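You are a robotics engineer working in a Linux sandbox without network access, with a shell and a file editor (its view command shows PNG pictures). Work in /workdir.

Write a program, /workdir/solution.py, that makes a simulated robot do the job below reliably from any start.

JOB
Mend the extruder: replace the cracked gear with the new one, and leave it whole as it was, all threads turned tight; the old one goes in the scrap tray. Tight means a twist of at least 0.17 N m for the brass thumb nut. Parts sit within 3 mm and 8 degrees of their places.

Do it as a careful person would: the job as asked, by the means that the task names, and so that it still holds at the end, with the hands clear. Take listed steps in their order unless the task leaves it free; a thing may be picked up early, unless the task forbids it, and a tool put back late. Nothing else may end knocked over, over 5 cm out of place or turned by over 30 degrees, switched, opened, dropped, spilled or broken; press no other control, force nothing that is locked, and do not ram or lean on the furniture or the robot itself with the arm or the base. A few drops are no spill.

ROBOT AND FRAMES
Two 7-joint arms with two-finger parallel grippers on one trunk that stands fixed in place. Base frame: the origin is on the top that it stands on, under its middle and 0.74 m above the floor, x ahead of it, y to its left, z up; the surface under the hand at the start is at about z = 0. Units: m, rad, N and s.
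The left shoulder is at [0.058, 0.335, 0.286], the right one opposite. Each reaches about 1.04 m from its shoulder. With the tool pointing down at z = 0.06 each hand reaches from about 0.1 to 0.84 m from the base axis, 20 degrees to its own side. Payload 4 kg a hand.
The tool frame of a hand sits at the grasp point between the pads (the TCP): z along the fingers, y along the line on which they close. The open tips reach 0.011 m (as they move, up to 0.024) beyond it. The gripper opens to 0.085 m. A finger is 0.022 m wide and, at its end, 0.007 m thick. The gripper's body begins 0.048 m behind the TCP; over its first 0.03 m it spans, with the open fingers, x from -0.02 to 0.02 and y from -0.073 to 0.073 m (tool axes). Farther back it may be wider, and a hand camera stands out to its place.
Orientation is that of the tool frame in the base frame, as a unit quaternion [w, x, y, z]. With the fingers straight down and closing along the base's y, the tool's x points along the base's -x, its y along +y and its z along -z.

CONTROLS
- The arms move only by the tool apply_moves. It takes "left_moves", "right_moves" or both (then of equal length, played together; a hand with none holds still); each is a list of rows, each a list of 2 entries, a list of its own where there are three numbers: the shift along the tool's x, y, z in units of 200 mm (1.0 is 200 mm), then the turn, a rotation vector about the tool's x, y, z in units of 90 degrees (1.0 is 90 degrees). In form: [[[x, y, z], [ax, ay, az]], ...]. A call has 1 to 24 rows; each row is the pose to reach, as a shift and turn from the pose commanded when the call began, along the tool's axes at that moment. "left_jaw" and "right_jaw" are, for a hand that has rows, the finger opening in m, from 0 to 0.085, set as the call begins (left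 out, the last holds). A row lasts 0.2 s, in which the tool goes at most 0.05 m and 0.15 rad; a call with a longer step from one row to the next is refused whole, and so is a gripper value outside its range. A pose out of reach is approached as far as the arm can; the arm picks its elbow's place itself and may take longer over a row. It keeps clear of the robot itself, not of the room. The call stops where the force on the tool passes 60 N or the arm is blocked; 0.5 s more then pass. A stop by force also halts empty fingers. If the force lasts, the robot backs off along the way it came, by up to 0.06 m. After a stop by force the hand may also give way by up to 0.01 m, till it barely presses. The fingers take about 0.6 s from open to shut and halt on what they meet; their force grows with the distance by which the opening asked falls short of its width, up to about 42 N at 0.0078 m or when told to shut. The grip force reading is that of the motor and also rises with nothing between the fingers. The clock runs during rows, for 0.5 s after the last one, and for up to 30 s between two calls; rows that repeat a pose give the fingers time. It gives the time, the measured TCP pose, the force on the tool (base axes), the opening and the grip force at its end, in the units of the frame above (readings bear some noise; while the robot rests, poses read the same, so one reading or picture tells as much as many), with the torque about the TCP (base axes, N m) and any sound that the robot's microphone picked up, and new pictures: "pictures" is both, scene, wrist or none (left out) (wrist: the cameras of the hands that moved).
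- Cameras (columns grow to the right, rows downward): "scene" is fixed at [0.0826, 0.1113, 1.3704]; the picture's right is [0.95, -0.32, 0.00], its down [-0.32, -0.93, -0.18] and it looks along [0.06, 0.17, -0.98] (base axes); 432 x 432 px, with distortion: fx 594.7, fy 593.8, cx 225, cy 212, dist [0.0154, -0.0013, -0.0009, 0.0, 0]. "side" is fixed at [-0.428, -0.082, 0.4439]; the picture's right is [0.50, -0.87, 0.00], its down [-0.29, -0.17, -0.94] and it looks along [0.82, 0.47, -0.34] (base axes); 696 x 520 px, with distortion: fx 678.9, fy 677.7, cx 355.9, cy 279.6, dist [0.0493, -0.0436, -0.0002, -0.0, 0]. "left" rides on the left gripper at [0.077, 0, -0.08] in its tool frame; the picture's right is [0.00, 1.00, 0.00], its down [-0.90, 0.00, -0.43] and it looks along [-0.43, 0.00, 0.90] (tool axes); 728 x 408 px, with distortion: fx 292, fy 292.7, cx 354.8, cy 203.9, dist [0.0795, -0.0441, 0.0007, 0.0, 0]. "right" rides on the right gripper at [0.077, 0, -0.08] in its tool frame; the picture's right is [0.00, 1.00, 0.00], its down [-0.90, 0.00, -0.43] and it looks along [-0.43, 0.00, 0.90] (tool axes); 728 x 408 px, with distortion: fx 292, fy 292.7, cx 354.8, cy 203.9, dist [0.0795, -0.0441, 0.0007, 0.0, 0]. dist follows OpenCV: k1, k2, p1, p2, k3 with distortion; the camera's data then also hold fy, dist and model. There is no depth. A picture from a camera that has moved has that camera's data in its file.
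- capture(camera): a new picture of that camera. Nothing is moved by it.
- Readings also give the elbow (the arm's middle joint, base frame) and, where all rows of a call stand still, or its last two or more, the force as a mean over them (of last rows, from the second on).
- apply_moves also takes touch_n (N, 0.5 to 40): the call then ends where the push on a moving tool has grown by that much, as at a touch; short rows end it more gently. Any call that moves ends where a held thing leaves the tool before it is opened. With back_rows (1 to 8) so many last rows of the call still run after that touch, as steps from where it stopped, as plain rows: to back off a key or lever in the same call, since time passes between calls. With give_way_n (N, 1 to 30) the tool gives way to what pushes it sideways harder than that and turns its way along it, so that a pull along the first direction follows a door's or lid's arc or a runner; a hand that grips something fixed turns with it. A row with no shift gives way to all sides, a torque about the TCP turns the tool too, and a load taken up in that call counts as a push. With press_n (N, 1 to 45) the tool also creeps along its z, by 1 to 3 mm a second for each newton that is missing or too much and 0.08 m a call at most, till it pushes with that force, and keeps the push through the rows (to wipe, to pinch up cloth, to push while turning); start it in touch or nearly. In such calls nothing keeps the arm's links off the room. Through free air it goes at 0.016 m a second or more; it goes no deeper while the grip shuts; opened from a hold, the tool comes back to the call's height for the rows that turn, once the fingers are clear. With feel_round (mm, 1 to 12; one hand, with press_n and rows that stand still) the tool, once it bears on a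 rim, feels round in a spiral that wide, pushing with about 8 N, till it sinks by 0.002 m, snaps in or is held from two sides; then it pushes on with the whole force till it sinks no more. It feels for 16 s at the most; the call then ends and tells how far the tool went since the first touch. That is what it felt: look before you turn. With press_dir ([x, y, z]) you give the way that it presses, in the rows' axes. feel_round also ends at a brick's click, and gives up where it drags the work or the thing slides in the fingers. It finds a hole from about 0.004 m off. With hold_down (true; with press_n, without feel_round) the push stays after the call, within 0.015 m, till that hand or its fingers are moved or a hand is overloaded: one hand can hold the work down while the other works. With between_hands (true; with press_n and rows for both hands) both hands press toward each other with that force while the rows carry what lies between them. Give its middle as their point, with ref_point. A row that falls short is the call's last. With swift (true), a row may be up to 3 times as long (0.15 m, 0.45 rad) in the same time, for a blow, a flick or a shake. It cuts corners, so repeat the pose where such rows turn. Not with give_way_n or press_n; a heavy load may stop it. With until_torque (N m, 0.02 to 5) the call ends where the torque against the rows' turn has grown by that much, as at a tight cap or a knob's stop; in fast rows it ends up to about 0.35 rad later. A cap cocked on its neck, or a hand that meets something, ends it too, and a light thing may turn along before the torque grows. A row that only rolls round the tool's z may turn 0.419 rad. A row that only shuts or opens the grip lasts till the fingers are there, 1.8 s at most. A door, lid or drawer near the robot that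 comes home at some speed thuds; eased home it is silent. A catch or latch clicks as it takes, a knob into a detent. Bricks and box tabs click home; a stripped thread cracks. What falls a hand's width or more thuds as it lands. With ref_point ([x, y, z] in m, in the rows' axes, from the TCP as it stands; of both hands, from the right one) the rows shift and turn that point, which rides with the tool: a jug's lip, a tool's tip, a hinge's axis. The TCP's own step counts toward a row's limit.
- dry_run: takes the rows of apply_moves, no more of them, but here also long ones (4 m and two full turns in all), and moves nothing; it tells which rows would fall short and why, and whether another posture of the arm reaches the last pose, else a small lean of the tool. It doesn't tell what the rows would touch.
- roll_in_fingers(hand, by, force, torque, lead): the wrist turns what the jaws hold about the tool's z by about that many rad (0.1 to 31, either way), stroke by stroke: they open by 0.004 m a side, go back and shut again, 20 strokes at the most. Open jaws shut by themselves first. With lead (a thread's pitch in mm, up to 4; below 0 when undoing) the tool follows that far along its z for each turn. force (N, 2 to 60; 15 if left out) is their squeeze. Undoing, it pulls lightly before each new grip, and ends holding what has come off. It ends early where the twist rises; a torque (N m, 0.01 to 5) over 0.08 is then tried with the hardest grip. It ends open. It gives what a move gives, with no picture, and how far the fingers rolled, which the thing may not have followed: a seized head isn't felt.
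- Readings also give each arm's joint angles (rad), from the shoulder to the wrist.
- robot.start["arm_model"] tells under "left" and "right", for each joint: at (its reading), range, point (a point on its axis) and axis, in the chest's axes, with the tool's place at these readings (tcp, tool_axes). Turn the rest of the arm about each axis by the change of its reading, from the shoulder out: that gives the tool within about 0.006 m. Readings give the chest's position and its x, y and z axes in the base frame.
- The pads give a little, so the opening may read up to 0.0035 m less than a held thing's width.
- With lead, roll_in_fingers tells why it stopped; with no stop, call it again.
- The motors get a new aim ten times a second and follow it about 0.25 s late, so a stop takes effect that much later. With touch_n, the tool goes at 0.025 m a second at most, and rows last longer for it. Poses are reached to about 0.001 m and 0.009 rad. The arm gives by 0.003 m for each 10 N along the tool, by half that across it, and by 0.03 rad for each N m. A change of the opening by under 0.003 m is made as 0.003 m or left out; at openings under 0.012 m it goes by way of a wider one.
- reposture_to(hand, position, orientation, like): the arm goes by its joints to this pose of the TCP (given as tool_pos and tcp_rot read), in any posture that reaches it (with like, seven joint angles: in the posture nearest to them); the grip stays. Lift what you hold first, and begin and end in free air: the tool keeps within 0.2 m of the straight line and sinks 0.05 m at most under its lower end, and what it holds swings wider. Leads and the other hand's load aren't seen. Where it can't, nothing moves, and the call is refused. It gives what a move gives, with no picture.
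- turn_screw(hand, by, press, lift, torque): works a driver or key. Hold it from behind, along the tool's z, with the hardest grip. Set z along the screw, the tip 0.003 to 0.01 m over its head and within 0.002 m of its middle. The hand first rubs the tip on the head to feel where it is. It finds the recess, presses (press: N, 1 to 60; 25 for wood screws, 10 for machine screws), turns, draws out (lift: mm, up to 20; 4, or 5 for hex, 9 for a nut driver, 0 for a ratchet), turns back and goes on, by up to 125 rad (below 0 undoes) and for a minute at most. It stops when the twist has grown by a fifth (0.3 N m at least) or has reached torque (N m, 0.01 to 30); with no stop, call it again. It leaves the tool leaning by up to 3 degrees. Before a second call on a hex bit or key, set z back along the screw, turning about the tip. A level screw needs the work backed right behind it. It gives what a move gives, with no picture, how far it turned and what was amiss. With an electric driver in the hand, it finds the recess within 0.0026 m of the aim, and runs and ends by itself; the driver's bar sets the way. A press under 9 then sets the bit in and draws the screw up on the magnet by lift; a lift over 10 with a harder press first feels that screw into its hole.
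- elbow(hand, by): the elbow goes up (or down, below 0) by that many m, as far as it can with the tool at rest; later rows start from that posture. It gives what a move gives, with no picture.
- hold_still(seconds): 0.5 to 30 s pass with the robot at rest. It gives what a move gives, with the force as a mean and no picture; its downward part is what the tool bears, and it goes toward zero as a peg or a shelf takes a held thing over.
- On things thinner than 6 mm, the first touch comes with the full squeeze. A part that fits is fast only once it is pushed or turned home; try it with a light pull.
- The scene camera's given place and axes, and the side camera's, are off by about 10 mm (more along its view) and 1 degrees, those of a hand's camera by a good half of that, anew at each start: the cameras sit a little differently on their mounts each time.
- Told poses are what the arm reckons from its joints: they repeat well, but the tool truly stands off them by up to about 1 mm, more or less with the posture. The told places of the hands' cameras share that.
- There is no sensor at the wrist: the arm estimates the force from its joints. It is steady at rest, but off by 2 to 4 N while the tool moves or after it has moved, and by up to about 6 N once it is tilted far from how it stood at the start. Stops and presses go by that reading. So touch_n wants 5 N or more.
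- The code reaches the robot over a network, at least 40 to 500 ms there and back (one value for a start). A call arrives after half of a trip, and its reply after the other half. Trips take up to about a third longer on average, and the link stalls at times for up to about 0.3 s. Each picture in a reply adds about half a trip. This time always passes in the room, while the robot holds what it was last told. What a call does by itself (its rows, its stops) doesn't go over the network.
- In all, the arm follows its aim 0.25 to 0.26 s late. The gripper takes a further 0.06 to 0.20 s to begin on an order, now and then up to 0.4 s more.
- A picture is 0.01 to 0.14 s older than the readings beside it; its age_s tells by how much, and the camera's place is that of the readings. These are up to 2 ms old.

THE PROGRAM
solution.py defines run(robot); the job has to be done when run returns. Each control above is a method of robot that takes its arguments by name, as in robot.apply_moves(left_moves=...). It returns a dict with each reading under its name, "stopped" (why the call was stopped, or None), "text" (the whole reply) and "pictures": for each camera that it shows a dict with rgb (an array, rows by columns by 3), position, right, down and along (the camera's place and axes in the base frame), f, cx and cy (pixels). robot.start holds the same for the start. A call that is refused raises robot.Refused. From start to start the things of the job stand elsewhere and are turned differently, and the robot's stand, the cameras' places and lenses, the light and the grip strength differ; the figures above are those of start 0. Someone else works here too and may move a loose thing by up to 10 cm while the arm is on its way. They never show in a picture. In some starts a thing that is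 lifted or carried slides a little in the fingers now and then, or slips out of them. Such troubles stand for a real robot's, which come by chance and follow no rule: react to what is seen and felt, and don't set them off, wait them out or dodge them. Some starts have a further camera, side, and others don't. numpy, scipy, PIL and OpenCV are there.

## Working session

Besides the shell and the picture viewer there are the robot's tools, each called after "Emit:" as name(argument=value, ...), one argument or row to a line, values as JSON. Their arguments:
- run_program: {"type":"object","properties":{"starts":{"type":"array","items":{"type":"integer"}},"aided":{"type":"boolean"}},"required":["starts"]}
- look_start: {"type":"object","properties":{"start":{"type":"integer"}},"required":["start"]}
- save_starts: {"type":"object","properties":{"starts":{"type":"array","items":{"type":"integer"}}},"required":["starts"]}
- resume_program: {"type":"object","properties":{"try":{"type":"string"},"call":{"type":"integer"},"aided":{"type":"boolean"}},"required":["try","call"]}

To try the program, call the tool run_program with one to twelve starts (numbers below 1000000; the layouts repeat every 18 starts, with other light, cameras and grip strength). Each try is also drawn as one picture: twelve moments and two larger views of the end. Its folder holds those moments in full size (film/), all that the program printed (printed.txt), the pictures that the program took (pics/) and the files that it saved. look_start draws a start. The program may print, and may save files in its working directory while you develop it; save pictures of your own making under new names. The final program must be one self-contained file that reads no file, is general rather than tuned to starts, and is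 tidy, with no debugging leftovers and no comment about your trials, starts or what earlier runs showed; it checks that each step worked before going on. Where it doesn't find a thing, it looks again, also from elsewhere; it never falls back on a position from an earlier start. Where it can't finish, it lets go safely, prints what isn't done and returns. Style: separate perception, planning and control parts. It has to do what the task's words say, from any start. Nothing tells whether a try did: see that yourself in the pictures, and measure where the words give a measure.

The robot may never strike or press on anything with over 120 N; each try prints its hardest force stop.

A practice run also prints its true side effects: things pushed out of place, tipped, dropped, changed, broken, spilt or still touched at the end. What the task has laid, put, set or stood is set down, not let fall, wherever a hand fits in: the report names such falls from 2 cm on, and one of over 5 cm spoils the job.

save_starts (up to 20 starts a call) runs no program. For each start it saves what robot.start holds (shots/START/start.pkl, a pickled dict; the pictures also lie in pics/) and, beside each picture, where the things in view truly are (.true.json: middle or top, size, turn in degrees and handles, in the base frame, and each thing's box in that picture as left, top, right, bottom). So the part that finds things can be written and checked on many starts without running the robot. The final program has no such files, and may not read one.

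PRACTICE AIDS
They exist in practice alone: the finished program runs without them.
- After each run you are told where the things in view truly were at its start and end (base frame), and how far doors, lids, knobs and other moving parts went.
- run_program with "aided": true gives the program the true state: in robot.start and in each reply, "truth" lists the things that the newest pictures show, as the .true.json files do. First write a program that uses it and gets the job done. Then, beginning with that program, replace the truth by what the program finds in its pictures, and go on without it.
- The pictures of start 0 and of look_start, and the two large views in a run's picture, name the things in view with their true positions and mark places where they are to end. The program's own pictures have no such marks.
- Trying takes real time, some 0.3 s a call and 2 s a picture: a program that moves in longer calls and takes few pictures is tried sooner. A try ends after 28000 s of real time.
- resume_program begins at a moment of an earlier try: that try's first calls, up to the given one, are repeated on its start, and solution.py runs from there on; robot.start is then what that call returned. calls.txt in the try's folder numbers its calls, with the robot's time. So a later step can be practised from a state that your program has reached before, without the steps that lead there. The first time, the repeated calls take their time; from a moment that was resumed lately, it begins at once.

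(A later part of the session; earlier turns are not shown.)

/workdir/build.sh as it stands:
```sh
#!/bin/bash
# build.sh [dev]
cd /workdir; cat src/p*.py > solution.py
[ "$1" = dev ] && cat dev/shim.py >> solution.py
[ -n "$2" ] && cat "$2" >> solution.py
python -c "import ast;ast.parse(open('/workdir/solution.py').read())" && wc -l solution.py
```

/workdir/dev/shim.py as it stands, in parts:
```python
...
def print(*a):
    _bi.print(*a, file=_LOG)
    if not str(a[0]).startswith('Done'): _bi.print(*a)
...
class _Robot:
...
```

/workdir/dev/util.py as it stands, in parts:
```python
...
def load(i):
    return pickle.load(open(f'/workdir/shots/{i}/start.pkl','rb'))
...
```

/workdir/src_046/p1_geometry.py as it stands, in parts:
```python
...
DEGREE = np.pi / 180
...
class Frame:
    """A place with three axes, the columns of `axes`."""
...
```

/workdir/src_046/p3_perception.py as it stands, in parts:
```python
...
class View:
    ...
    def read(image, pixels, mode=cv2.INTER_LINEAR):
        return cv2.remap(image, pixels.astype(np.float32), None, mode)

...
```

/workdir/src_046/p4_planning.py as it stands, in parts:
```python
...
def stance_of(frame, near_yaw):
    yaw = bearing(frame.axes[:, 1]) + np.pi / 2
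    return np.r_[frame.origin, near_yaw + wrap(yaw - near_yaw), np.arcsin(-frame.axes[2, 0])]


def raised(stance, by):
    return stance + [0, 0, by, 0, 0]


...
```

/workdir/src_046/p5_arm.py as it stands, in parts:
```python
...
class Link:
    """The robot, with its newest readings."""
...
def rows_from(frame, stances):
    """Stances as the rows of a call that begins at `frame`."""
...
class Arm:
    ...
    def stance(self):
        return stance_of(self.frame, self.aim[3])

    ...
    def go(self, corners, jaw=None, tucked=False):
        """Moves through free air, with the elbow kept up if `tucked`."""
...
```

```bash
cd /workdir && cat dev/shim.py | sed -n 1,170p; cd dev; python lg.py 047_start1021 195 240 | cut -c1-200
```

```text
# ---- dev shim ----
import pickle as _pickle, time as _time, sys as _sys, traceback as _tb
np.set_printoptions(precision=4, suppress=True, linewidth=200)
_S = dict(n=0, truth=[], pics=0, t0=_time.time())
import builtins as _bi
_LOG = open('log.txt', 'w', buffering=1)
def _log(*a):
    _bi.print(*a, file=_LOG)
    if str(a[0]).strip().split(' ')[0] in ('TROUBLE', 'SAMPLE', 'real', 'INJECT', 'REFUSED', 'VERDICT') and 'no way there' not in str(a): _bi.print(('(%d) ' % _S['n'] + ' '.join(map(str, a)).strip())[:150])
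def print(*a):
    _bi.print(*a, file=_LOG)
    if not str(a[0]).startswith('Done'): _bi.print(*a)
def _note_truth(r):
    if r.get('truth') or r.get('pictures'): _S['truth'] = r.get('truth') or []
def _where():
    f = _sys._getframe(2); names = []
    while f and len(names) < 9:
        if f.f_code.co_name not in ('<lambda>', 'run', '_run', 'inner', '<module>', 'move', 'act', 'take_route', 'picture', '_look2', '_tno2', '_fs2', 'first_shortfall', 'first_miss', '_mv2', '_rec2'): names.append(f.f_code.co_name)
        if f.f_code.co_name == 'run': break
        f = f.f_back
    return '<'.join(names[:3])
def _swing(r, h, R):
    sh = np.array([0.06, 0.33 if h == 'left' else -0.33, 0.286]); w = np.array(r[h + '_tool_pos']) - HAND_LENGTH * R[:, 2]
    return (np.array(r[h + '_elbow']) - sh) @ heading(bearing(w - sh) + np.pi / 2)
class _Robot:
    def __init__(s, r): s._r = r; s.start = r.start; s.Refused = r.Refused; _note_truth(r.start)
    def __getattr__(s, name):
        fn = getattr(s._r, name)
        def call(**k):
            try: r = fn(**k)
            except s.Refused as e:
                _log('REFUSED', name, e, _where()); raise
            _S['n'] += 1; _note_truth(r)
            if name == 'capture':
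                _S['pics'] += 1; _S['pic'] = r
                _log('#%d capture %s %s' % (_S['n'], k['camera'], _where()))
            elif name == 'dry_run':
                if 'every row' not in r['text']: _log('#%d dry %s | %s' % (_S['n'], _where(), r['text'][:230].replace('\n', ' ')))
            else:
                h = k.get('hand') or ('left' if 'left_moves' in k else 'right')
                rows = k.get(h + '_moves', []); o = {a: b for a, b in k.items() if not a.endswith('_moves') and a != 'press_dir'}
                q = r[h + '_tcp_rot']; R = Rotation.from_quat(np.roll(q, -1)).as_matrix(); st = stance_of(Frame(np.array(r[h + '_tool_pos']), R), 0)
                snd = [l for l in r['text'].split('\n') if 'sound' in l or 'heard' in l or 'sank' in l]
                _log('#%d t%.1f %s %s n%d %s p%s y%.1f l%.1f o%.4f g%.0f F%s q7 %.2f e%.2f %s %s' % (_S['n'], r['t'], h[0] if name == 'apply_moves' else name, _where(), len(rows), o or '', st[:3], st[3] / DEGREE, st[4] / DEGREE, r[h + '_opening'], r[h + '_gripper_force'], r[h + '_force'], r[h + '_joint angles'][6], _swing(r, h, R), ('STOP ' + r['stopped'].replace('stopped in ', '').replace(' (right hand)', '').split(';')[0].replace('the force on the tool changed by as much as was asked', 'touch')[:150]) if r['stopped'] else '', snd or ''))
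            return r
        return call
_NAMES = {'thumb nut': 'brass thumb nut', 'new gear': 'gear', 'extruder': 'idler bridge'}
def _err(part, frame):
    names = ['gear', 'cracked gear'] if part is GEAR else [_NAMES.get(part.name, part.name)]
    c = frame.outward([0, 0, part.size[2] / 2 if part is not EXTRUDER else 0.055])
    ts = [t for t in _S['truth'] if t['name'] in names and 'centre' in t]
    if not ts: return ''
    t = min(ts, key=lambda t: np.linalg.norm(c - t['centre']))
    return 'ERR %s yaw %.1f (true tilt %s)' % (((c - t['centre']) * 1000).round(1), wrap(frame.yaw - t['yaw'] * DEGREE, part.period or 1e-9) / DEGREE, t.get('tilt'))
_look = Arm.look
def _look2(self):
    v = _look(self); v.n, v.truth = _S['n'], _S['pic'].get('truth')
    _pickle.dump(dict(picture=_S['pic']['pictures'][self.side], truth=_S['pic'].get('truth'), hand=(v.hand.origin, v.hand.axes), opening=self.opening, mount=self.camera.mount.copy(), wood=self.camera.wood, calibrated=self.camera.calibrated,
                      in_hand=(self.in_hand.origin, self.in_hand.axes) if self.load else None, load=self.load.part.name if self.load else None), open('v%03d.pkl' % _S['n'], 'wb'))
    return v
Arm.look = _look2
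_search, _locate, _lih, _calibrate, _fit = search, locate, locate_in_hand, Calibration.finish, fit
def search(view, part, centre, reach, *a, **k):
    r = _search(view, part, centre, reach, *a, **k); _log('   search', part.name, 'reach', reach, 'score %.2f' % r.score, r.frame.origin, _err(part, r.frame) if view.hand is None or part is TRAY else ''); return r
def locate(view, part, *a, **k):
    r = _locate(view, part, *a, **k); _log('   locate', part.name, *(('%.2f' % r.score, r.frame.origin, _err(part, r.frame)) if r else ('NONE',))); return r
def locate_in_hand(view, part, in_hand):
    r = _lih(view, part, in_hand); ch = in_hand.relate(r.frame)
    _log('   in hand', part.name, '%.2f' % r.score, 'change', (ch.origin * 1000).round(1), 'tilt %.1f' % (ch.tilt / DEGREE), _err(part, view.hand.carry(r.frame))); return r
def _cal2(self):
    r = _calibrate(self); _log('   calibrate', r, len(self.views), (self.camera.mount * 1000).round(1), *((self.frame.origin, self.frame.yaw / DEGREE, _err(self.part, self.frame), np.round([share_on_edges(v, self.part, self.frame, e, 1.2) for v, e in self.edges.items()], 2)) if self.frame else ('NONE',))); return r
Calibration.finish = _cal2
def fit(view, part, frame, *a, **k):
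    r = _fit(view, part, frame, *a, **k)
    if _sys._getframe(1).f_code.co_name in ('take_measured', 'sits_at'): _log('   ' + _sys._getframe(1).f_code.co_name, part.name, '%.2f' % r.score, 'moved', ((r.frame.origin - frame.origin) * 1000).round(1), 'in hand', (view.hand.inward(r.frame.origin) * 1000).round(1), _err(part, r.frame))
    return r
_still = stillness
def stillness(before, after, base):
    r = _still(before, after, base)
    ys = [[t['yaw'] for t in v.truth or [] if 'nut' in t['name'] and level_distance(base, t['centre']) < 0.01] for v in (before, after)]
    _S['tops'] = [t['foot_top_z'][1] for t in after.truth or [] if 'nut' in t['name'] or 'bridge' in t['name']]
    _log('   still %.2f' % r, before.n, after.n, 'true', *ys); return r
_fs = Winder.try_out
def _fs2(self):
    r = _fs(self); s = self.stroke; _log('   stroke lean %.0f from %.0f to %.0f' % (s.lean / DEGREE, s.low / DEGREE, s.high / DEGREE)); return r
Winder.try_out = _fs2
_fp = find_posture
def find_posture(views, part, centres, odds):
    r = _fp(views, part, centres, odds)
    _log('   posture', part.name, '%.2f' % r.score, [v.n for v in views], r.frame.outward(part.middle), 'tilt %.0f' % (r.frame.tilt / DEGREE), 'low %.1f' % (1000 * part.lowest(r.frame)), _err(part, r.frame))
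    _S.setdefault('post', []).append('%.2f/t%.0f/z%.0f' % (r.score, r.frame.tilt / DEGREE, 1000 * part.lowest(r.frame)))
    _pickle.dump(dict(views=[v.n for v in views], part=part.name, centres=centres), open('q%03d.pkl' % _S['n'], 'wb')); return r
_ti = Trouble.__init__
def _ti2(self, *a):
    Exception.__init__(self, *a); _log('   TROUBLE', type(self).__name__, *a)
Trouble.__init__ = _ti2
import gzip as _gzip, io as _io
_PARTS = {p.name: p for p in (NUT, GEAR, NEW_GEAR, OLD_GEAR, BRIDGE, EXTRUDER, TRAY, LEAFLET)}
_CLASSES = (Repair, Link, Arm, Planner, Space, Camera, View, Thing, Frame, Stroke, Grip, Winder)
def _freeze(o, seen):
    if isinstance(o, Part): return ('part', o.name)
    if isinstance(o, _CLASSES):
        if id(o) in seen: return ('ref', id(o))
        seen.add(id(o)); d = {k: v for k, v in o.__dict__.items() if k not in ('robot', 'readings', 'cells', 'surveyed')}
        if isinstance(o, Space): d.update(depth=None, elbow_room=None, inland=None)
        return ('obj', type(o).__name__, id(o), {k: _freeze(v, seen) for k, v in d.items()})
    if isinstance(o, list): return ('list', [_freeze(v, seen) for v in o])
    if isinstance(o, dict): return ('dict', {k: _freeze(v, seen) for k, v in o.items()})
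    return ('raw', o)
def _thaw(f, made):
    if f[0] == 'part': return _PARTS[f[1]]
    if f[0] == 'ref': return made[f[1]]
    if f[0] == 'obj':
        cls = globals()[f[1]]; o = made[f[2]] = cls() if cls is Space else object.__new__(cls)
        for k, v in f[3].items(): o.__dict__[k] = _thaw(v, made)
        return o
    if f[0] == 'list': return [_thaw(v, made) for v in f[1]]
    if f[0] == 'dict': return {k: _thaw(v, made) for k, v in f[1].items()}
    return f[1]
RESUME = None
_steps, _init = Repair.steps, Repair.__init__
def _init2(self, robot):
    if not RESUME: return _init(self, robot)
    f = _pickle.load(_gzip.open('/workdir/runs/%s/state%d.gz' % RESUME)); robot.start.setdefault('arm_model', {s: dict(point=[[0.06, y, -0.128]]) for s, y in (('left', .33), ('right', -.33))})
    _init(self, robot); made = {f[2]: self}
    for k, v in f[3].items(): self.__dict__[k] = _thaw(v, made)
    self.link.robot, self.link.readings = robot, robot.start
def _steps2(self):
    def wrapped(k, step):
        def inner():
            if RESUME and k < RESUME[1]: return
            _log('=== step %d begins after call %d' % (k, _S['n']))
            if k: _pickle.dump(_freeze(self, set()), _gzip.open('state%d.gz' % k, 'wb', compresslevel=1))
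            try: step()
            except Trouble: raise
            except Exception:
                _log('SAMPLE CRASH'); print(_tb.format_exc()); raise
        return inner
    return [(name, wrapped(k, step)) for k, (name, step) in enumerate(_steps(self))]
Repair.steps, Repair.__init__ = _steps2, _init2
_run = run
def run(robot):
    try: _run(_Robot(robot))
    finally: _log('real %.0f s, cpu %.0f s, calls %d, pictures %d' % (_time.time() - _S['t0'], _time.process_time(), _S['n'], _S['pics']), _S.get('tops', ''))
_tno = Repair.take_nut_off
def _tno2(self, index):
    if index == 0:
        _pickle.dump(dict(air=np.packbits(self.planner.space.air), bare=self.planner.space.bare, things=[(t.part.name, t.frame.origin, t.frame.yaw, t.in_the_way) for t in self.planner.things], mount=self.overhead.mount), open('space.pkl', 'wb'))
    return _tno(self, index)
Repair.take_nut_off = _tno2

_rec = Workbench.recover
def _rec2(self, thing, seat=None):
    n = _S['n']; _S['post'] = []
    try:
        r = _rec(self, thing, seat); _log('VERDICT recovered', thing.part.name, 'from', n, 'on seat' if r else '', *_S['post']); return r
    except Trouble:
        _log('VERDICT LOST', thing.part.name, 'from', n, *_S['post']); raise
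Workbench.recover = _rec2
#195 t375.4 r go<fetch<fetch_for n1 p[0.188 0.2865 0.0823] y-60.2 l-0.4 o0.0356 g35 F[0.8, 2.4, 2.2] q7 -2.25 e0.04
#197 t378.5 r go<travel<put_on n8 p[0.1871 0.2068 0.1255] y1.0 l0.1 o0.0356 g36 F[-0.5, -0.5, 0.9] q7 -1.28 e0.00
#198 t380.6 r go<travel<put_on n7 p[0.0672 0.1654 0.1437] y47.6 l-0.2 o0.0356 g36 F[2.3, -0.9, 2.2] q7 -0.83 e-0.03
 in hand idler bridge 0.88 change [-0.1 -0. -0.8] tilt 0.3 ERR [ 0.3 0.4 -1.1] yaw -0.4 
#200 t381.8 r go<put_on<fit_bridge n1 p[0.0685 0.1666 0.132 ] y47.5 l-0.2 o0.0356 g36 F[0.5, 0.2, 2.1] q7 -0.83 e-0.03
#201 t383.6 r descend<put_on<fit_bridge n11 p[0.0678 0.1671 0.1097] y47.5 l-0.2 o0.0356 g36 F[-0.9, 1.1, 0.7] q7 -0.83 e-0.03 STOP row 6: touch
#202 t385.9 r descend<put_on<fit_bridge n7 p[0.0678 0.1668 0.0809] y47.0 l0.3 o0.0356 g35 F[2.0, 1.3, 2.4] q7 -0.84 e-0.03 STOP row 7: touch
#203 t387.1 r set_jaw<release<put_on n1 j0.0466 p[0.0677 0.1667 0.0809] y47.0 l0.3 o0.0467 g0 F[1.9, 0.7, 2.1] q7 -0.84 e-0.03
#204 t388.0 r go<put_on<fit_bridge n1 p[0.0682 0.1665 0.1116] y47.0 l0.3 o0.0467 g0 F[1.0, 1.3, 0.8] q7 -0.83 e-0.03
 search idler bridge reach 0.003 score 0.69 [0.0704 0.1652 0.038 ]
 sits_at idler bridge 0.61 moved [-0.2 0.1 0. ] in hand [-0. -0.5 73.6] ERR [ 0.6 0.6 -0. ] yaw 0.0 
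=== step 8 begins after call 205
#207 t391.1 r go<travel<hover n11 j0.035 p[0.1083 0.0413 0.1566] y131.0 l0.2 o0.0348 g0 F[0.9, 0.1, 1.9] q7 0.51 e-0.08
#208 t392.4 elbow tuck_elbow<go<travel n0 {'hand': 'right', 'by': 0.3} p[0.1084 0.0414 0.1567] y130.8 l0.4 o0.0348 g0 F[0.9, 0.1, 2.4] q7 0.60 e-0.06
#209 t395.1 r go<travel<hover n10 j0.035 p[ 0.1272 -0.0538 0.0973] y-163.8 l-0.2 o0.0348 g0 F[0.2, -0.7, 2.4] q7 1.59 e-0.09
#210 t396.4 elbow tuck_elbow<go<travel n0 {'hand': 'right', 'by': 0.3} p[ 0.1276 -0.0536 0.0973] y-163.8 l-0.1 o0.0348 g0 F[0.2, 0.1, -1.5] q7 1.76 e-0.06
 search thumb nut reach 0.035 score 1.00 [ 0.1282 -0.0537 0. ]
 locate thumb nut 0.79 [ 0.1282 -0.0538 0. ] ERR [ 0.2 0.2 -0. ] yaw 0.0 
#212 t397.6 r go<grasp<fetch n2 p[ 0.1275 -0.0541 0.0531] y-163.8 l-0.2 o0.0348 g0 F[0.3, -0.9, 0.8] q7 1.64 e-0.05
#213 t399.4 r descend<close_on<grasp n6 p[ 0.1292 -0.0537 0.0281] y-163.8 l-0.0 o0.0348 g0 F[1.2, 0.5, 0.9] q7 1.58 e-0.04
#214 t400.8 r set_jaw<close_on<grasp n1 j0.0 p[ 0.1292 -0.0538 0.0283] y-163.8 l-0.0 o0.0244 g36 F[1.2, 0.4, 1.2] q7 1.58 e-0.04
 take_measured thumb nut 0.71 moved [-0.2 0. 0. ] in hand [ 1.1 0.1 28.3] ERR [ 0.1 -0.2 0. ] yaw -0.0 
#216 t401.8 r go<fetch<fetch_for n1 p[ 0.1291 -0.0539 0.069 ] y-163.8 l0.4 o0.0244 g35 F[0.8, -1.4, 1.1] q7 1.66 e-0.06
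#218 t405.1 r go<travel<put_on n12 p[0.1135 0.0463 0.1283] y129.6 l0.5 o0.0244 g36 F[0.4, 0.2, -0.4] q7 0.71 e-0.03
#219 t407.9 r go<travel<put_on n11 p[0.029 0.1243 0.1294] y51.7 l0.0 o0.0244 g35 F[-0.2, -0.9, 1.5] q7 -0.64 e0.02
 in hand thumb nut 0.78 change [-0.1 0.1 -0.3] tilt 0.1 ERR [-0.1 0.1 -0.2] yaw 0.0 
#221 t409.1 r go<put_on<put_nut_on n1 p[0.0291 0.1243 0.1161] y51.8 l-0.0 o0.0244 g36 F[-0.5, 1.4, 2.7] q7 -0.63 e0.02
#222 t410.8 r descend<put_on<put_nut_on n4 p[0.0287 0.1242 0.1045] y51.8 l-0.6 o0.0244 g36 F[-0.3, 0.9, 2.2] q7 -0.63 e0.02 STOP row 4: touch
#223 t411.8 r set_jaw<release<put_on n1 j0.0354 p[0.0288 0.1242 0.1043] y51.8 l-0.6 o0.0352 g0 F[0.1, 0.8, 2.1] q7 -0.63 e0.02
#224 t412.6 r go<put_on<put_nut_on n1 p[0.0292 0.1248 0.1351] y51.8 l-0.2 o0.0352 g0 F[1.0, 2.1, 0.4] q7 -0.63 e0.02
 search thumb nut reach 0.003 score 1.00 [0.03 0.1253 0.076 ]
 sits_at thumb nut 0.68 moved [ 0.1 -0.2 0. ] in hand [ 0.6 0.6 59.1] ERR [ 0.9 0.2 -0. ] yaw -0.0 
#227 t413.8 r go<travel<reach_nut n1 j0.035 p[0.0298 0.1258 0.134 ] y51.8 l0.1 o0.0352 g0 F[0.1, 0.7, 2.8] q7 -0.64 e0.02
#228 t415.8 r descend<come_down<screw_on n7 p[0.0293 0.1247 0.1033] y51.8 l0.2 o0.0352 g0 F[0.6, 1.3, 2.7] q7 -0.63 e0.02
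#229 t418.3 r play<swing<wind n8 j0.035 p[0.0301 0.1256 0.1035] y150.0 l0.1 o0.0352 g0 F[0.6, 1.9, 1.1] q7 0.23 e-0.19
#230 t422.1 r play<wind<catch n12 j0.022 p[0.0298 0.1247 0.103 ] y-46.7 l0.1 o0.0240 g20 F[2.7, 1.9, 1.3] q7 -1.99 e0.10
#231 t426.2 r play<swing<wind n12 j0.035 p[0.0297 0.1249 0.1033] y149.6 l-0.1 o0.0348 g0 F[0.2, -0.3, 2.1] q7 0.15 e-0.21
#232 t430.3 r play<wind<catch n14 j0.022 p[0.0298 0.1248 0.103 ] y-46.5 l-0.0 o0.0244 g17 F[1.2, -1.5, -3.6] q7 -1.99 e0.10
#233 t434.3 r play<swing<wind n12 j0.035 p[0.0293 0.1259 0.1028] y149.9 l0.0 o0.0356 g0 F[0.1, -1.5, 1.4] q7 0.16 e-0.21
#234 t438.2 r play<wind<screw_on n12 j0.022 p[0.0299 0.1247 0.1025] y-46.2 l0.1 o0.0236 g21 F[0.6, 1.7, 3.8] q7 -1.99 e0.10
#235 t442.3 r play<swing<wind n12 j0.035 p[0.0297 0.1253 0.1031] y149.9 l-0.0 o0.0348 g0 F[2.2, 0.7, 1.5] q7 0.22 e-0.19
#236 t446.1 r play<wind<screw_on n12 j0.022 p[0.0296 0.1251 0.1022] y-46.3 l0.2 o0.0244 g17 F[1.0, -1.2, 1.0] q7 -1.99 e0.10
#237 t450.3 r play<swing<wind n12 j0.035 p[0.0303 0.1251 0.102 ] y150.0 l-0.1 o0.0356 g0 F[0.6, 1.4, 2.2] q7 0.21 e-0.20
#238 t454.1 r play<wind<screw_on n12 j0.022 p[0.0293 0.1256 0.1012] y-46.4 l0.0 o0.0236 g16 F[1.0, -0.2, 1.6] q7 -2.00 e0.10
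#239 t458.2 r play<swing<wind n12 j0.035 p[0.0295 0.1258 0.1021] y149.5 l0.1 o0.0352 g0 F[-0.6, 2.2, 1.9] q7 0.19 e-0.20
#240 t462.0 r play<wind<screw_on n12 j0.022 p[0.0299 0.1248 0.1014] y-46.7 l-0.0 o0.0244 g17 F[1.9, 1.6, 0.4] q7 -2.01 e0.09
```

```bash
cd /workdir && cat > /tmp/probe.py <<'EOF'

def run(robot):
    r = robot.start
    for h in ('left', 'right'): _bi.print(h, r[h + '_joint angles'], r[h + '_tool_pos'], r[h + '_elbow'])
    _bi.print(r.get('arm_model', {}).get('left'))
    R = Rotation.from_quat(np.roll(r['left_tcp_rot'], -1)).as_matrix()
    fr = Frame(np.array(r['left_tool_pos']), R)
    st = stance_of(fr, 0); _bi.print('stance', st[:3], st[3:] / DEGREE)
    for name, ends in (('up', [raised(st, 0.05 * k) for k in range(1, 7)]),
                       ('yaw+', [st + [0, 0, 0.08, 0.3 * k, 0] for k in range(1, 20)]),
                       ('yaw-', [st + [0, 0, 0.08, -0.3 * k, 0] for k in range(1, 20)]),
                       ('out', [st + [0.01 * k, 0.02 * k, 0.08, 0, 0] for k in range(1, 15)])):
        _bi.print(name, robot.dry_run(left_moves=rows_from(fr, ends))['text'][:600])
EOF
./build.sh dev /tmp/probe.py; python - <<'EOF'
import json,glob,numpy as np
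for f in sorted(glob.glob('/workdir/runs/046_start1021/pics/*_left.json')):
    d=json.load(open(f)); print(f[-13:], {k:np.round(d[k],3).tolist() for k in ('position','right','along') if k in d})
EOF
```

```text
2832 solution.py
000_left.json {'position': [0.365, 0.589, 0.373], 'right': [0.002, 1.0, 0.0], 'along': [0.432, -0.001, -0.902]}
205_left.json {'position': [-0.147, 0.054, 0.178], 'right': [-0.899, 0.439, 0.004], 'along': [0.251, 0.522, -0.815]}
209_left.json {'position': [-0.045, 0.081, 0.236], 'right': [-0.654, -0.756, 0.001], 'along': [-0.322, 0.278, -0.905]}
212_left.json {'position': [-0.038, 0.076, 0.166], 'right': [-0.559, -0.829, -0.009], 'along': [-0.354, 0.248, -0.902]}
216_left.json {'position': [-0.08, 0.074, 0.151], 'right': [-0.506, -0.862, 0.0], 'along': [-0.502, 0.294, -0.813]}
221_left.json {'position': [-0.16, 0.071, 0.186], 'right': [-0.757, 0.653, -0.0], 'along': [0.282, 0.326, -0.902]}
224_left.json {'position': [-0.175, 0.126, 0.166], 'right': [0.504, 0.864, 0.001], 'along': [0.375, -0.218, -0.901]}
227_left.json {'position': [-0.141, 0.165, 0.166], 'right': [0.756, 0.655, -0.0], 'along': [0.281, -0.326, -0.903]}
233_left.json {'position': [-0.147, 0.054, 0.176], 'right': [-0.897, 0.441, -0.002], 'along': [0.257, 0.52, -0.815]}
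238_left.json {'position': [-0.147, 0.054, 0.106], 'right': [-0.897, 0.442, -0.002], 'along': [0.258, 0.521, -0.813]}
247_left.json {'position': [0.324, 0.479, 0.185], 'right': [0.126, -0.992, -0.0], 'along': [-0.574, -0.073, -0.816]}
260_left.json {'position': [0.345, 0.52, 0.209], 'right': [0.397, -0.918, 0.001], 'along': [-0.652, -0.284, -0.703]}
```

Emit:
resume_program(
  try="046_start1021",
  call=224,
  aided=true,
)

```text
start 1021: the program ran to its end; ended at 440 s after 4 calls; force stops 0; side effects: none; picture: runs/048_start1021/film.png
truly, at the start (base frame, m): gear middle [0.278, 0.334, 0.013], turned 109.0 degrees; idler bridge middle [0.067, 0.166, 0.055], turned -133.0 degrees; brass thumb nut middle [0.105, 0.207, 0.078], turned -133.0 degrees; brass thumb nut middle [0.029, 0.125, 0.078], turned -133.0 degrees; cracked gear middle [0.062, 0.16, 0.052], turned -133.0 degrees; tray top [0.241, 0.474, 0.004], turned -36.0 degrees; leaflet middle [0.353, 0.138, 0.133], turned -132.0 degrees; scrap tray middle [0.241, 0.474, 0.015], turned -36.0 degrees
truly, at the end (base frame, m): gear middle [0.278, 0.334, 0.013], turned 109.0 degrees; idler bridge middle [0.188, 0.287, 0.017], turned 120.0 degrees; brass thumb nut middle [-0.053, 0.207, 0.007], turned -57.0 degrees; brass thumb nut middle [0.128, -0.053, 0.007], turned 103.0 degrees; cracked gear middle [0.242, 0.474, 0.017], turned 41.0 degrees; tray top [0.241, 0.474, 0.004], turned -36.0 degrees; scrap tray middle [0.241, 0.474, 0.015], turned -36.0 degrees; leaflet middle [0.353, 0.138, 0.133], turned -132.0 degrees
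left [-3.049, -0.497, -2.133, 2.051, -0.274, 1.147, 0.668] [0.2541, 0.4791, 0.1604] [0.2639, 0.296, 0.6531]
right [0.778, 0.469, -0.201, 1.154, 0.082, 1.524, 2.185] [0.3713, 0.0626, 0.3391] [0.1979, -0.2009, 0.6621]
{'at': [-0.30491, 0.39305, 0.44384, 1.43867, -0.17017, 1.34722, -2.3836], 'range': [[-3.05433, 3.05433], [-2.19911, 2.19911], [-3.05433, 3.05433], [0.03491, 2.53073], [-3.05433, 3.05433], [-2.04204, 2.04204], [-3.05433, 3.05433]], 'point': [[0.06, 0.33, -0.1283], [0.0584, 0.3351, 0.0], [0.1333, 0.3654, 0.1944], [0.2143, 0.3849, 0.3877], [0.3662, 0.5197, 0.3405], [0.4415, 0.5905, 0.3171], [0.4417, 0.5903, 0.1496]], 'axis': [[0.0, 0.0, -1.0], [-0.3003, 0.9539, 0.0], [0.3653, 0.115, 0.9238], [-0.6496, 0.7423, 0.1645], [0.7091, 0.6695, -0.2212], [-0.6867, 0.727, -0.0007], [0.0009, -0.0001, -1.0]], 'slides': [False, False, False, False, False, False, False], 'tcp': [0.4419, 0.5903, 0.0076], 'tool_axes': [[-1.0, 0.0011, -0.0009], [0.0011, 1.0, -0.0001], [0.0009, -0.0001, -1.0]]}
stance [0.2541 0.4791 0.1604] [23.4598 19.9086]
up every row is in reach
yaw+ left hand would fall short: row 17, 18, 19 (row 17: joint 6, 7 at its end (1 is at the shoulder); short by 0.002 m and 0.105 rad; another posture of the arm reaches the last pose)
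yaw- left hand would fall short: row 16, 17, 18, 19 (row 16: joint 6, 7 at its end (1 is at the shoulder); short by 0.001 m and 0.297 rad; another posture of the arm reaches the last pose)
out left hand would fall short: row 5, 6, 7, 8, 9, 10, 11, 12, 13, 14 (row 5: joint 1 at its end (1 is at the shoulder); short by 0.015 m and 0.0 rad; another posture of the arm reaches the last pose)
```

```bash
cd /workdir && sed -n 150,196p runs/046_start1021/calls.txt | tr '\n' ';'; cat > /tmp/probe.py <<'EOF'

def run(robot):
    rb = _Robot(robot); link = Link(rb); arm = Arm(link, 'left')
    arm.aim = stance_of(arm.frame, 0)
    arm.go([raised(arm.stance, 0.40 - arm.stance[2])])
    _bi.print(arm.read('joint angles'))
    home = robot.start['arm_model']['left']
    for pos, ori in ((arm.read('tool_pos').tolist(), arm.read('tcp_rot').tolist()), ([0.4419, 0.5903, 0.40], [0, 0, 1, 0])):
        try:
            r = rb.reposture_to(hand='left', position=pos, orientation=ori, like=home['at'])
            _bi.print(r['text'])
        except robot.Refused as e:
            _bi.print('refused', e)
EOF
./build.sh dev /tmp/probe.py
```

```text
150 330.2 s apply_moves;151 330.3 s capture;152 333.4 s apply_moves;153 334.2 s dry_run;154 336.3 s apply_moves;155 337.4 s elbow;156 340.1 s apply_moves;157 341.3 s apply_moves;158 342.3 s apply_moves;159 343.4 s apply_moves;160 343.5 s capture;161 344.0 s dry_run;162 347.3 s apply_moves;163 349.7 s apply_moves;164 354.0 s dry_run;165 359.0 s dry_run;166 363.0 s apply_moves;167 366.2 s apply_moves;168 369.9 s apply_moves;169 373.1 s apply_moves;170 375.4 s elbow;171 375.5 s capture;172 376.0 s dry_run;173 378.8 s apply_moves;174 380.5 s elbow;175 380.6 s capture;176 381.0 s dry_run;177 382.1 s apply_moves;178 382.2 s capture;179 382.7 s dry_run;180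 384.0 s apply_moves;181 385.4 s elbow;182 385.5 s capture;183 386.0 s dry_run;184 388.2 s apply_moves;185 390.4 s apply_moves;186 390.5 s capture;187 391.0 s dry_run;188 393.6 s apply_moves;189 393.7 s capture;190 394.2 s dry_run;191 396.9 s apply_moves;192 397.1 s capture;193 397.6 s dry_run;194 400.1 s apply_moves;195 402.0 s elbow;196 404.4 s apply_moves;2832 solution.py
```

Emit:
resume_program(
  try="046_start1021",
  call=224,
  aided=true,
)

```text
start 1021: the program ran to its end; ended at 460 s after 3 calls; force stops 0; side effects: none; picture: runs/049_start1021/film.png
truly, at the start (base frame, m): gear middle [0.278, 0.334, 0.013], turned 109.0 degrees; idler bridge middle [0.067, 0.166, 0.055], turned -133.0 degrees; brass thumb nut middle [0.105, 0.207, 0.078], turned -133.0 degrees; brass thumb nut middle [0.029, 0.125, 0.078], turned -133.0 degrees; cracked gear middle [0.062, 0.16, 0.052], turned -133.0 degrees; tray top [0.241, 0.474, 0.004], turned -36.0 degrees; leaflet middle [0.353, 0.138, 0.133], turned -132.0 degrees; scrap tray middle [0.241, 0.474, 0.015], turned -36.0 degrees
truly, at the end (base frame, m): gear middle [0.278, 0.334, 0.013], turned 109.0 degrees; idler bridge middle [0.188, 0.287, 0.017], turned 120.0 degrees; brass thumb nut middle [-0.053, 0.207, 0.007], turned -57.0 degrees; brass thumb nut middle [0.128, -0.053, 0.007], turned 103.0 degrees; cracked gear middle [0.242, 0.474, 0.017], turned 41.0 degrees; tray top [0.241, 0.474, 0.004], turned -36.0 degrees; leaflet middle [0.353, 0.138, 0.133], turned -132.0 degrees
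[-2.742 -0.236 -1.829  1.511 -0.059  1.869  0.522]
t: 452.7
left_tool_pos: [0.2542, 0.4794, 0.4002]
left_tcp_rot: [0.034, 0.965, 0.201, -0.165]
left_force: [-3.1, 1.6, 0.7]
left_torque: [-0.25, -0.48, 0.17]
left_opening: 0.0244
left_gripper_force: 0.1
left_joint angles: [1.36, -0.419, 1.447, 1.567, 0.311, 1.946, -0.333]
left_elbow: [0.0359, 0.4939, 0.673]
right_tool_pos: [0.3713, 0.0625, 0.3392]
right_tcp_rot: [-0.003, -0.002, 1.0, 0.003]
right_force: [-0.1, 0.8, 2.4]
right_torque: [-0.21, -0.12, -0.08]
right_opening: 0.0244
right_gripper_force: 0.1
right_joint angles: [0.778, 0.469, -0.201, 1.154, 0.082, 1.524, 2.185]
right_elbow: [0.1979, -0.2012, 0.6618]
chest position: [0.0002, -0.0001, 0.2859]
chest axes: [[1.0, 0.0, 0.0], [0.0, 1.0, 0.0], [0.0, 0.0, 1.0]]
t: 459.6
left_tool_pos: [0.4424, 0.5901, 0.4002]
left_tcp_rot: [-0.002, 0.002, 1.0, -0.001]
left_force: [-1.6, 0.2, 0.2]
left_torque: [0.0, -0.58, 0.13]
left_opening: 0.0244
left_gripper_force: 0.2
left_joint angles: [-0.457, 0.367, 0.236, 1.112, -0.084, 1.677, -2.47]
left_elbow: [0.194, 0.4018, 0.678]
right_tool_pos: [0.3713, 0.0626, 0.3391]
right_tcp_rot: [-0.003, -0.002, 1.0, 0.003]
right_force: [-0.1, 0.7, 2.4]
right_torque: [-0.2, -0.12, -0.09]
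right_opening: 0.0244
right_gripper_force: 0.1
right_joint angles: [0.778, 0.469, -0.201, 1.154, 0.082, 1.524, 2.185]
right_elbow: [0.1979, -0.2012, 0.6618]
chest position: [0.0002, -0.0001, 0.2859]
chest axes: [[1.0, 0.0, 0.0], [0.0, 1.0, 0.0], [0.0, 0.0, 1.0]]
```

```bash
cd /workdir && sed -n 330,520p src/p6_bench.py
```

```text
            frame, yaw = found
            tried.append(frame.origin)
            try:
                self.set_down(arm, frame.origin, yaw, holds[0].stance[4])
            except Blocked:
                if not arm.load:
                    raise
        return arm.load is None

    def park(self, arm, next_holds=(), near=None, shun=()):
        """Stands the held part on the table, if it can be at a place that suits the holds that come next."""
        hold = arm.hold_at(np.clip(level_lean(arm.in_hand), -35 * DEGREE, 35 * DEGREE))
        if not (self.lay_aside(arm, [hold, *next_holds], near, shun) or self.lay_aside(arm, [hold], near)
                or self.lay_aside(arm, [arm.hold_at(0.0)], near)):
            raise Trouble(f"there is no place to put the {arm.load.part.name} down")

    def fetch_for(self, thing, place, **choices):
        """Lifts a loose thing with a grip that serves at `place` too.

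        If none does, or only one that leans more than needed there, it moves the thing nearer first."""
        ideals = self.grips(thing.part, [place], **choices)
        if not ideals:
            raise Trouble(f"no hand reaches the place for the {thing.part.name}")
        ideal = ideals[0]

        def suited():
            return [grip for grip in self.grips(thing.part, [(thing.frame, [thing]), place], **choices)
                    if abs(grip.lean) <= abs(ideal.lean) + DEGREE and grip.cost < ideal.cost + 6]

        for _ in range(3):
            arm, grip = self.fetch(thing, suited)
            if arm:
                return arm, grip
            arm, _ = self.fetch(thing, lambda: self.grips(thing.part, [(thing.frame, [thing])]))
            if not arm:
                break
            lead = ideal.yaws[0] - place[0].yaw if thing.part.long else None
            self.park(arm, [Hold.plain(ideal.side, thing.part, ideal.lean, lead)], place[0].origin)
        raise Trouble(f"no hand can bring the {thing.part.name} to its place")

    # ---- the scrap tray ----

    def tray_floor(self):
        return self.tray.frame.shifted(TRAY_FLOOR * UP), [self.tray]

    def scrapped(self, thing):
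        middle = self.tray.frame.inward(thing.frame.outward(thing.part.middle))
        inside = (np.abs(middle) < [0.042, 0.042, 0.024]).all()
        return thing.part is OLD_GEAR and thing.in_the_way and bool(inside)

    def see_tray(self, arm):
        """Measures the tray's place anew; returns the view."""
        for _ in range(4):
            view = self.look_at(arm, self.tray.frame.origin, 0.12 if arm.load else 0.16, ahead=0.045)
            if arm.load:
                view.paint(view.clear, Thing(arm.load.part, arm.frame.carry(arm.in_hand)).box(0.003), 0)
            found = self.spot(view, self.tray, (SHOVE,))
            if not found:
                self.hunt(self.tray)
                continue
            before, self.tray.frame = self.tray.frame, found.frame
            if level_distance(before.origin, found.frame.origin) < 0.03:
                return view
        raise Trouble("the scrap tray could not be measured")

    def discard(self, arm):
        """Lays the held gear in the tray, or else on the way there; returns whether it is then seen in the tray."""
        gear, hold = arm.load, arm.hold_at(arm.stance[4])
        if self.unhindered().delivery(hold, arm.opening, self.tray)[1] < BARRED / 4:
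            with suppress(Blocked):
                self.see_tray(arm)
                yaw, _ = self.planner.delivery(hold, arm.opening, self.tray, arm.stance[3])
                self.set_down(arm, self.tray_floor()[0].origin, yaw, hold.stance[4])
        if arm.load:
            grips = self.grips(gear.part, [self.tray_floor()])
            onward = [Hold.plain(grip.side, gear.part, grip.lean) for grip in grips[:1]]
            midway = (self.extruder.frame.origin + self.tray.frame.origin) / 2
            if not self.lay_aside(arm, [hold, *onward], midway):
                self.park(arm, near=midway)
            return False
        found = search(self.see_tray(arm), GEAR, self.tray_floor()[0].origin, 0.04, on_table=False)
        if found.score > GEAR.doubt:
            gear.frame = found.frame
        return found.score > GEAR.doubt and self.scrapped(gear)

    # ---- after a fall ----

    def recover(self, thing, seat=None):
        """Finds a fallen part and stands it on the table, unless it has landed on `seat`; returns whether it has.

        The cracked gear is not stood up, but put in the tray as it lies."""
        part, failed = thing.part, []
        scrap = part is OLD_GEAR
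        for _ in range(14):
            try:
                self.empty_hands(thing)
                frame = thing.frame = self.track_down(thing, seat)
                thing.in_the_way = True
                if self.scrapped(thing):
                    return False
                upright, on_table = frame.tilt < 14 * DEGREE, part.lowest(frame) < 0.008
                if upright and seat and level_distance(frame.origin, seat.origin) < 0.004 \
                        and -0.009 < frame.origin[2] - seat.origin[2] < 0.005:
                    thing.frame = seat
                    return True
                if upright and on_table and self.stands_free(thing):
                    thing.frame = frame.grounded()
                    return False
                pinches = self.ranked(self.unhindered().pinches(thing, failed, self.tray if scrap else None))
                if on_table and (not pinches or pinches[0].tight or len(failed) % 3 == 2) and self.drag(thing, failed):
                    continue
                arm = self.pinch(thing, pinches, failed)
                if arm:
                    failed = []
                    if not scrap:
                        self.turn_up(arm)
                    elif self.discard(arm):
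                        return False
            except (Dropped, Blocked):
                continue
        raise Trouble(f"the {part.name} could not be stood up again")

    def stands_free(self, thing):
        gaps = [other.distance(thing.footprint()).min() for other in self.standing() if other is not thing]
        grips = self.unhindered().grips(thing.part, [(thing.frame, [thing])])
        return min(gaps) > 0.02 and bool(grips) and grips[0].cost < 3

    def empty_hands(self, thing):
        """Puts a part down that is still between the fingers after it has slipped."""
        for arm in self.arms.values():
            if arm.fumbled:
                arm.fumbled = False
                arm.set_jaw(SHUT)
                if arm.opening > 0.005:
                    arm.take(thing, arm.in_hand)
                if not arm.ease_up(0.02) and arm.load:
                    arm.release()
                    arm.go([raised(arm.stance, 0.03)])
            if arm.load:
                self.park(arm)

    def approach(self, pinches, failed):
        """Brings a hand over the first pinch that it can reach, and returns that; those tried join `failed`."""
        for pinch in [*pinches[:1], *pinches[1:20:3]]:
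            failed.append(pinch.stance)
            try:
                jaw = pinch.width and pinch.width + FINGER_ROOM
                self.travel(self.arms[pinch.side], raised(pinch.stance, HOVER), jaw, then=[pinch.stance])
            except Blocked:
                continue
            return pinch
        return None

    def pinch(self, thing, pinches, failed):
        """Lifts a part that lies anyhow; returns the arm that holds it, or None."""
        pinch = self.approach(pinches, failed)
        arm = pinch and self.arms[pinch.side]
        if arm and arm.close_on(pinch.stance, pinch.width, slack=0.004):
            arm.take(thing, arm.frame.relate(thing.frame))
            if arm.ease_up(HOVER):
                return arm
            arm.release()
            arm.go([raised(pinch.stance, HOVER)])
        return None

    def drag(self, thing, failed):
        """Draws a part on the table into the open under the shut fingertips; returns whether it got at it."""
        pinches, shift = self.unhindered().drags(thing, failed)
        pinch = self.approach(pinches, failed)
        if pinch:
            arm = self.arms[pinch.side]
            if 0 < arm.descend(raised(pinch.stance, -0.03)) < 0.034:
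                arm.press([arm.stance] * 2 + [*between(arm.stance, arm.stance + np.r_[shift, 0, 0], 0.005, 1)], 5)
            arm.go([raised(arm.stance, HOVER)])
        return bool(pinch)

    def turn_up(self, arm):
        """Lets go of a part at a lean from which it falls upright, or from its head onto its side.

        If no lean does that, it is laid where a hand can take it at a steeper one."""
        level, now, tilt = level_lean(arm.in_hand), arm.stance[4], arm.frame.carry(arm.in_hand).tilt
        goal, slack = arm.load.part.next_rest(tilt)
        wanted = level - np.sign(level) * goal
        for most in np.array([45, 35, 55, 60, 25, 10]) * DEGREE:
            lean = np.clip(wanted, -most, min(most, STEEP_LEANS[-1]))
            if abs(lean - wanted) < slack and self.lay_aside(arm, [arm.hold_at(lean)]):
                return
        hold = replace(arm.hold_at(now), lead=yaw_lead(arm.in_hand, now))
        topward, swing = hold.lead + np.pi * (wrap(level - now) > 0), tilt - goal - slack
        for end, side in itertools.product(np.array([-35, 25, -48, 38]) * DEGREE, self.arms):
            stance = np.array([0, 0, hold.stance[2], 0, end - np.sign(end) * swing])
```

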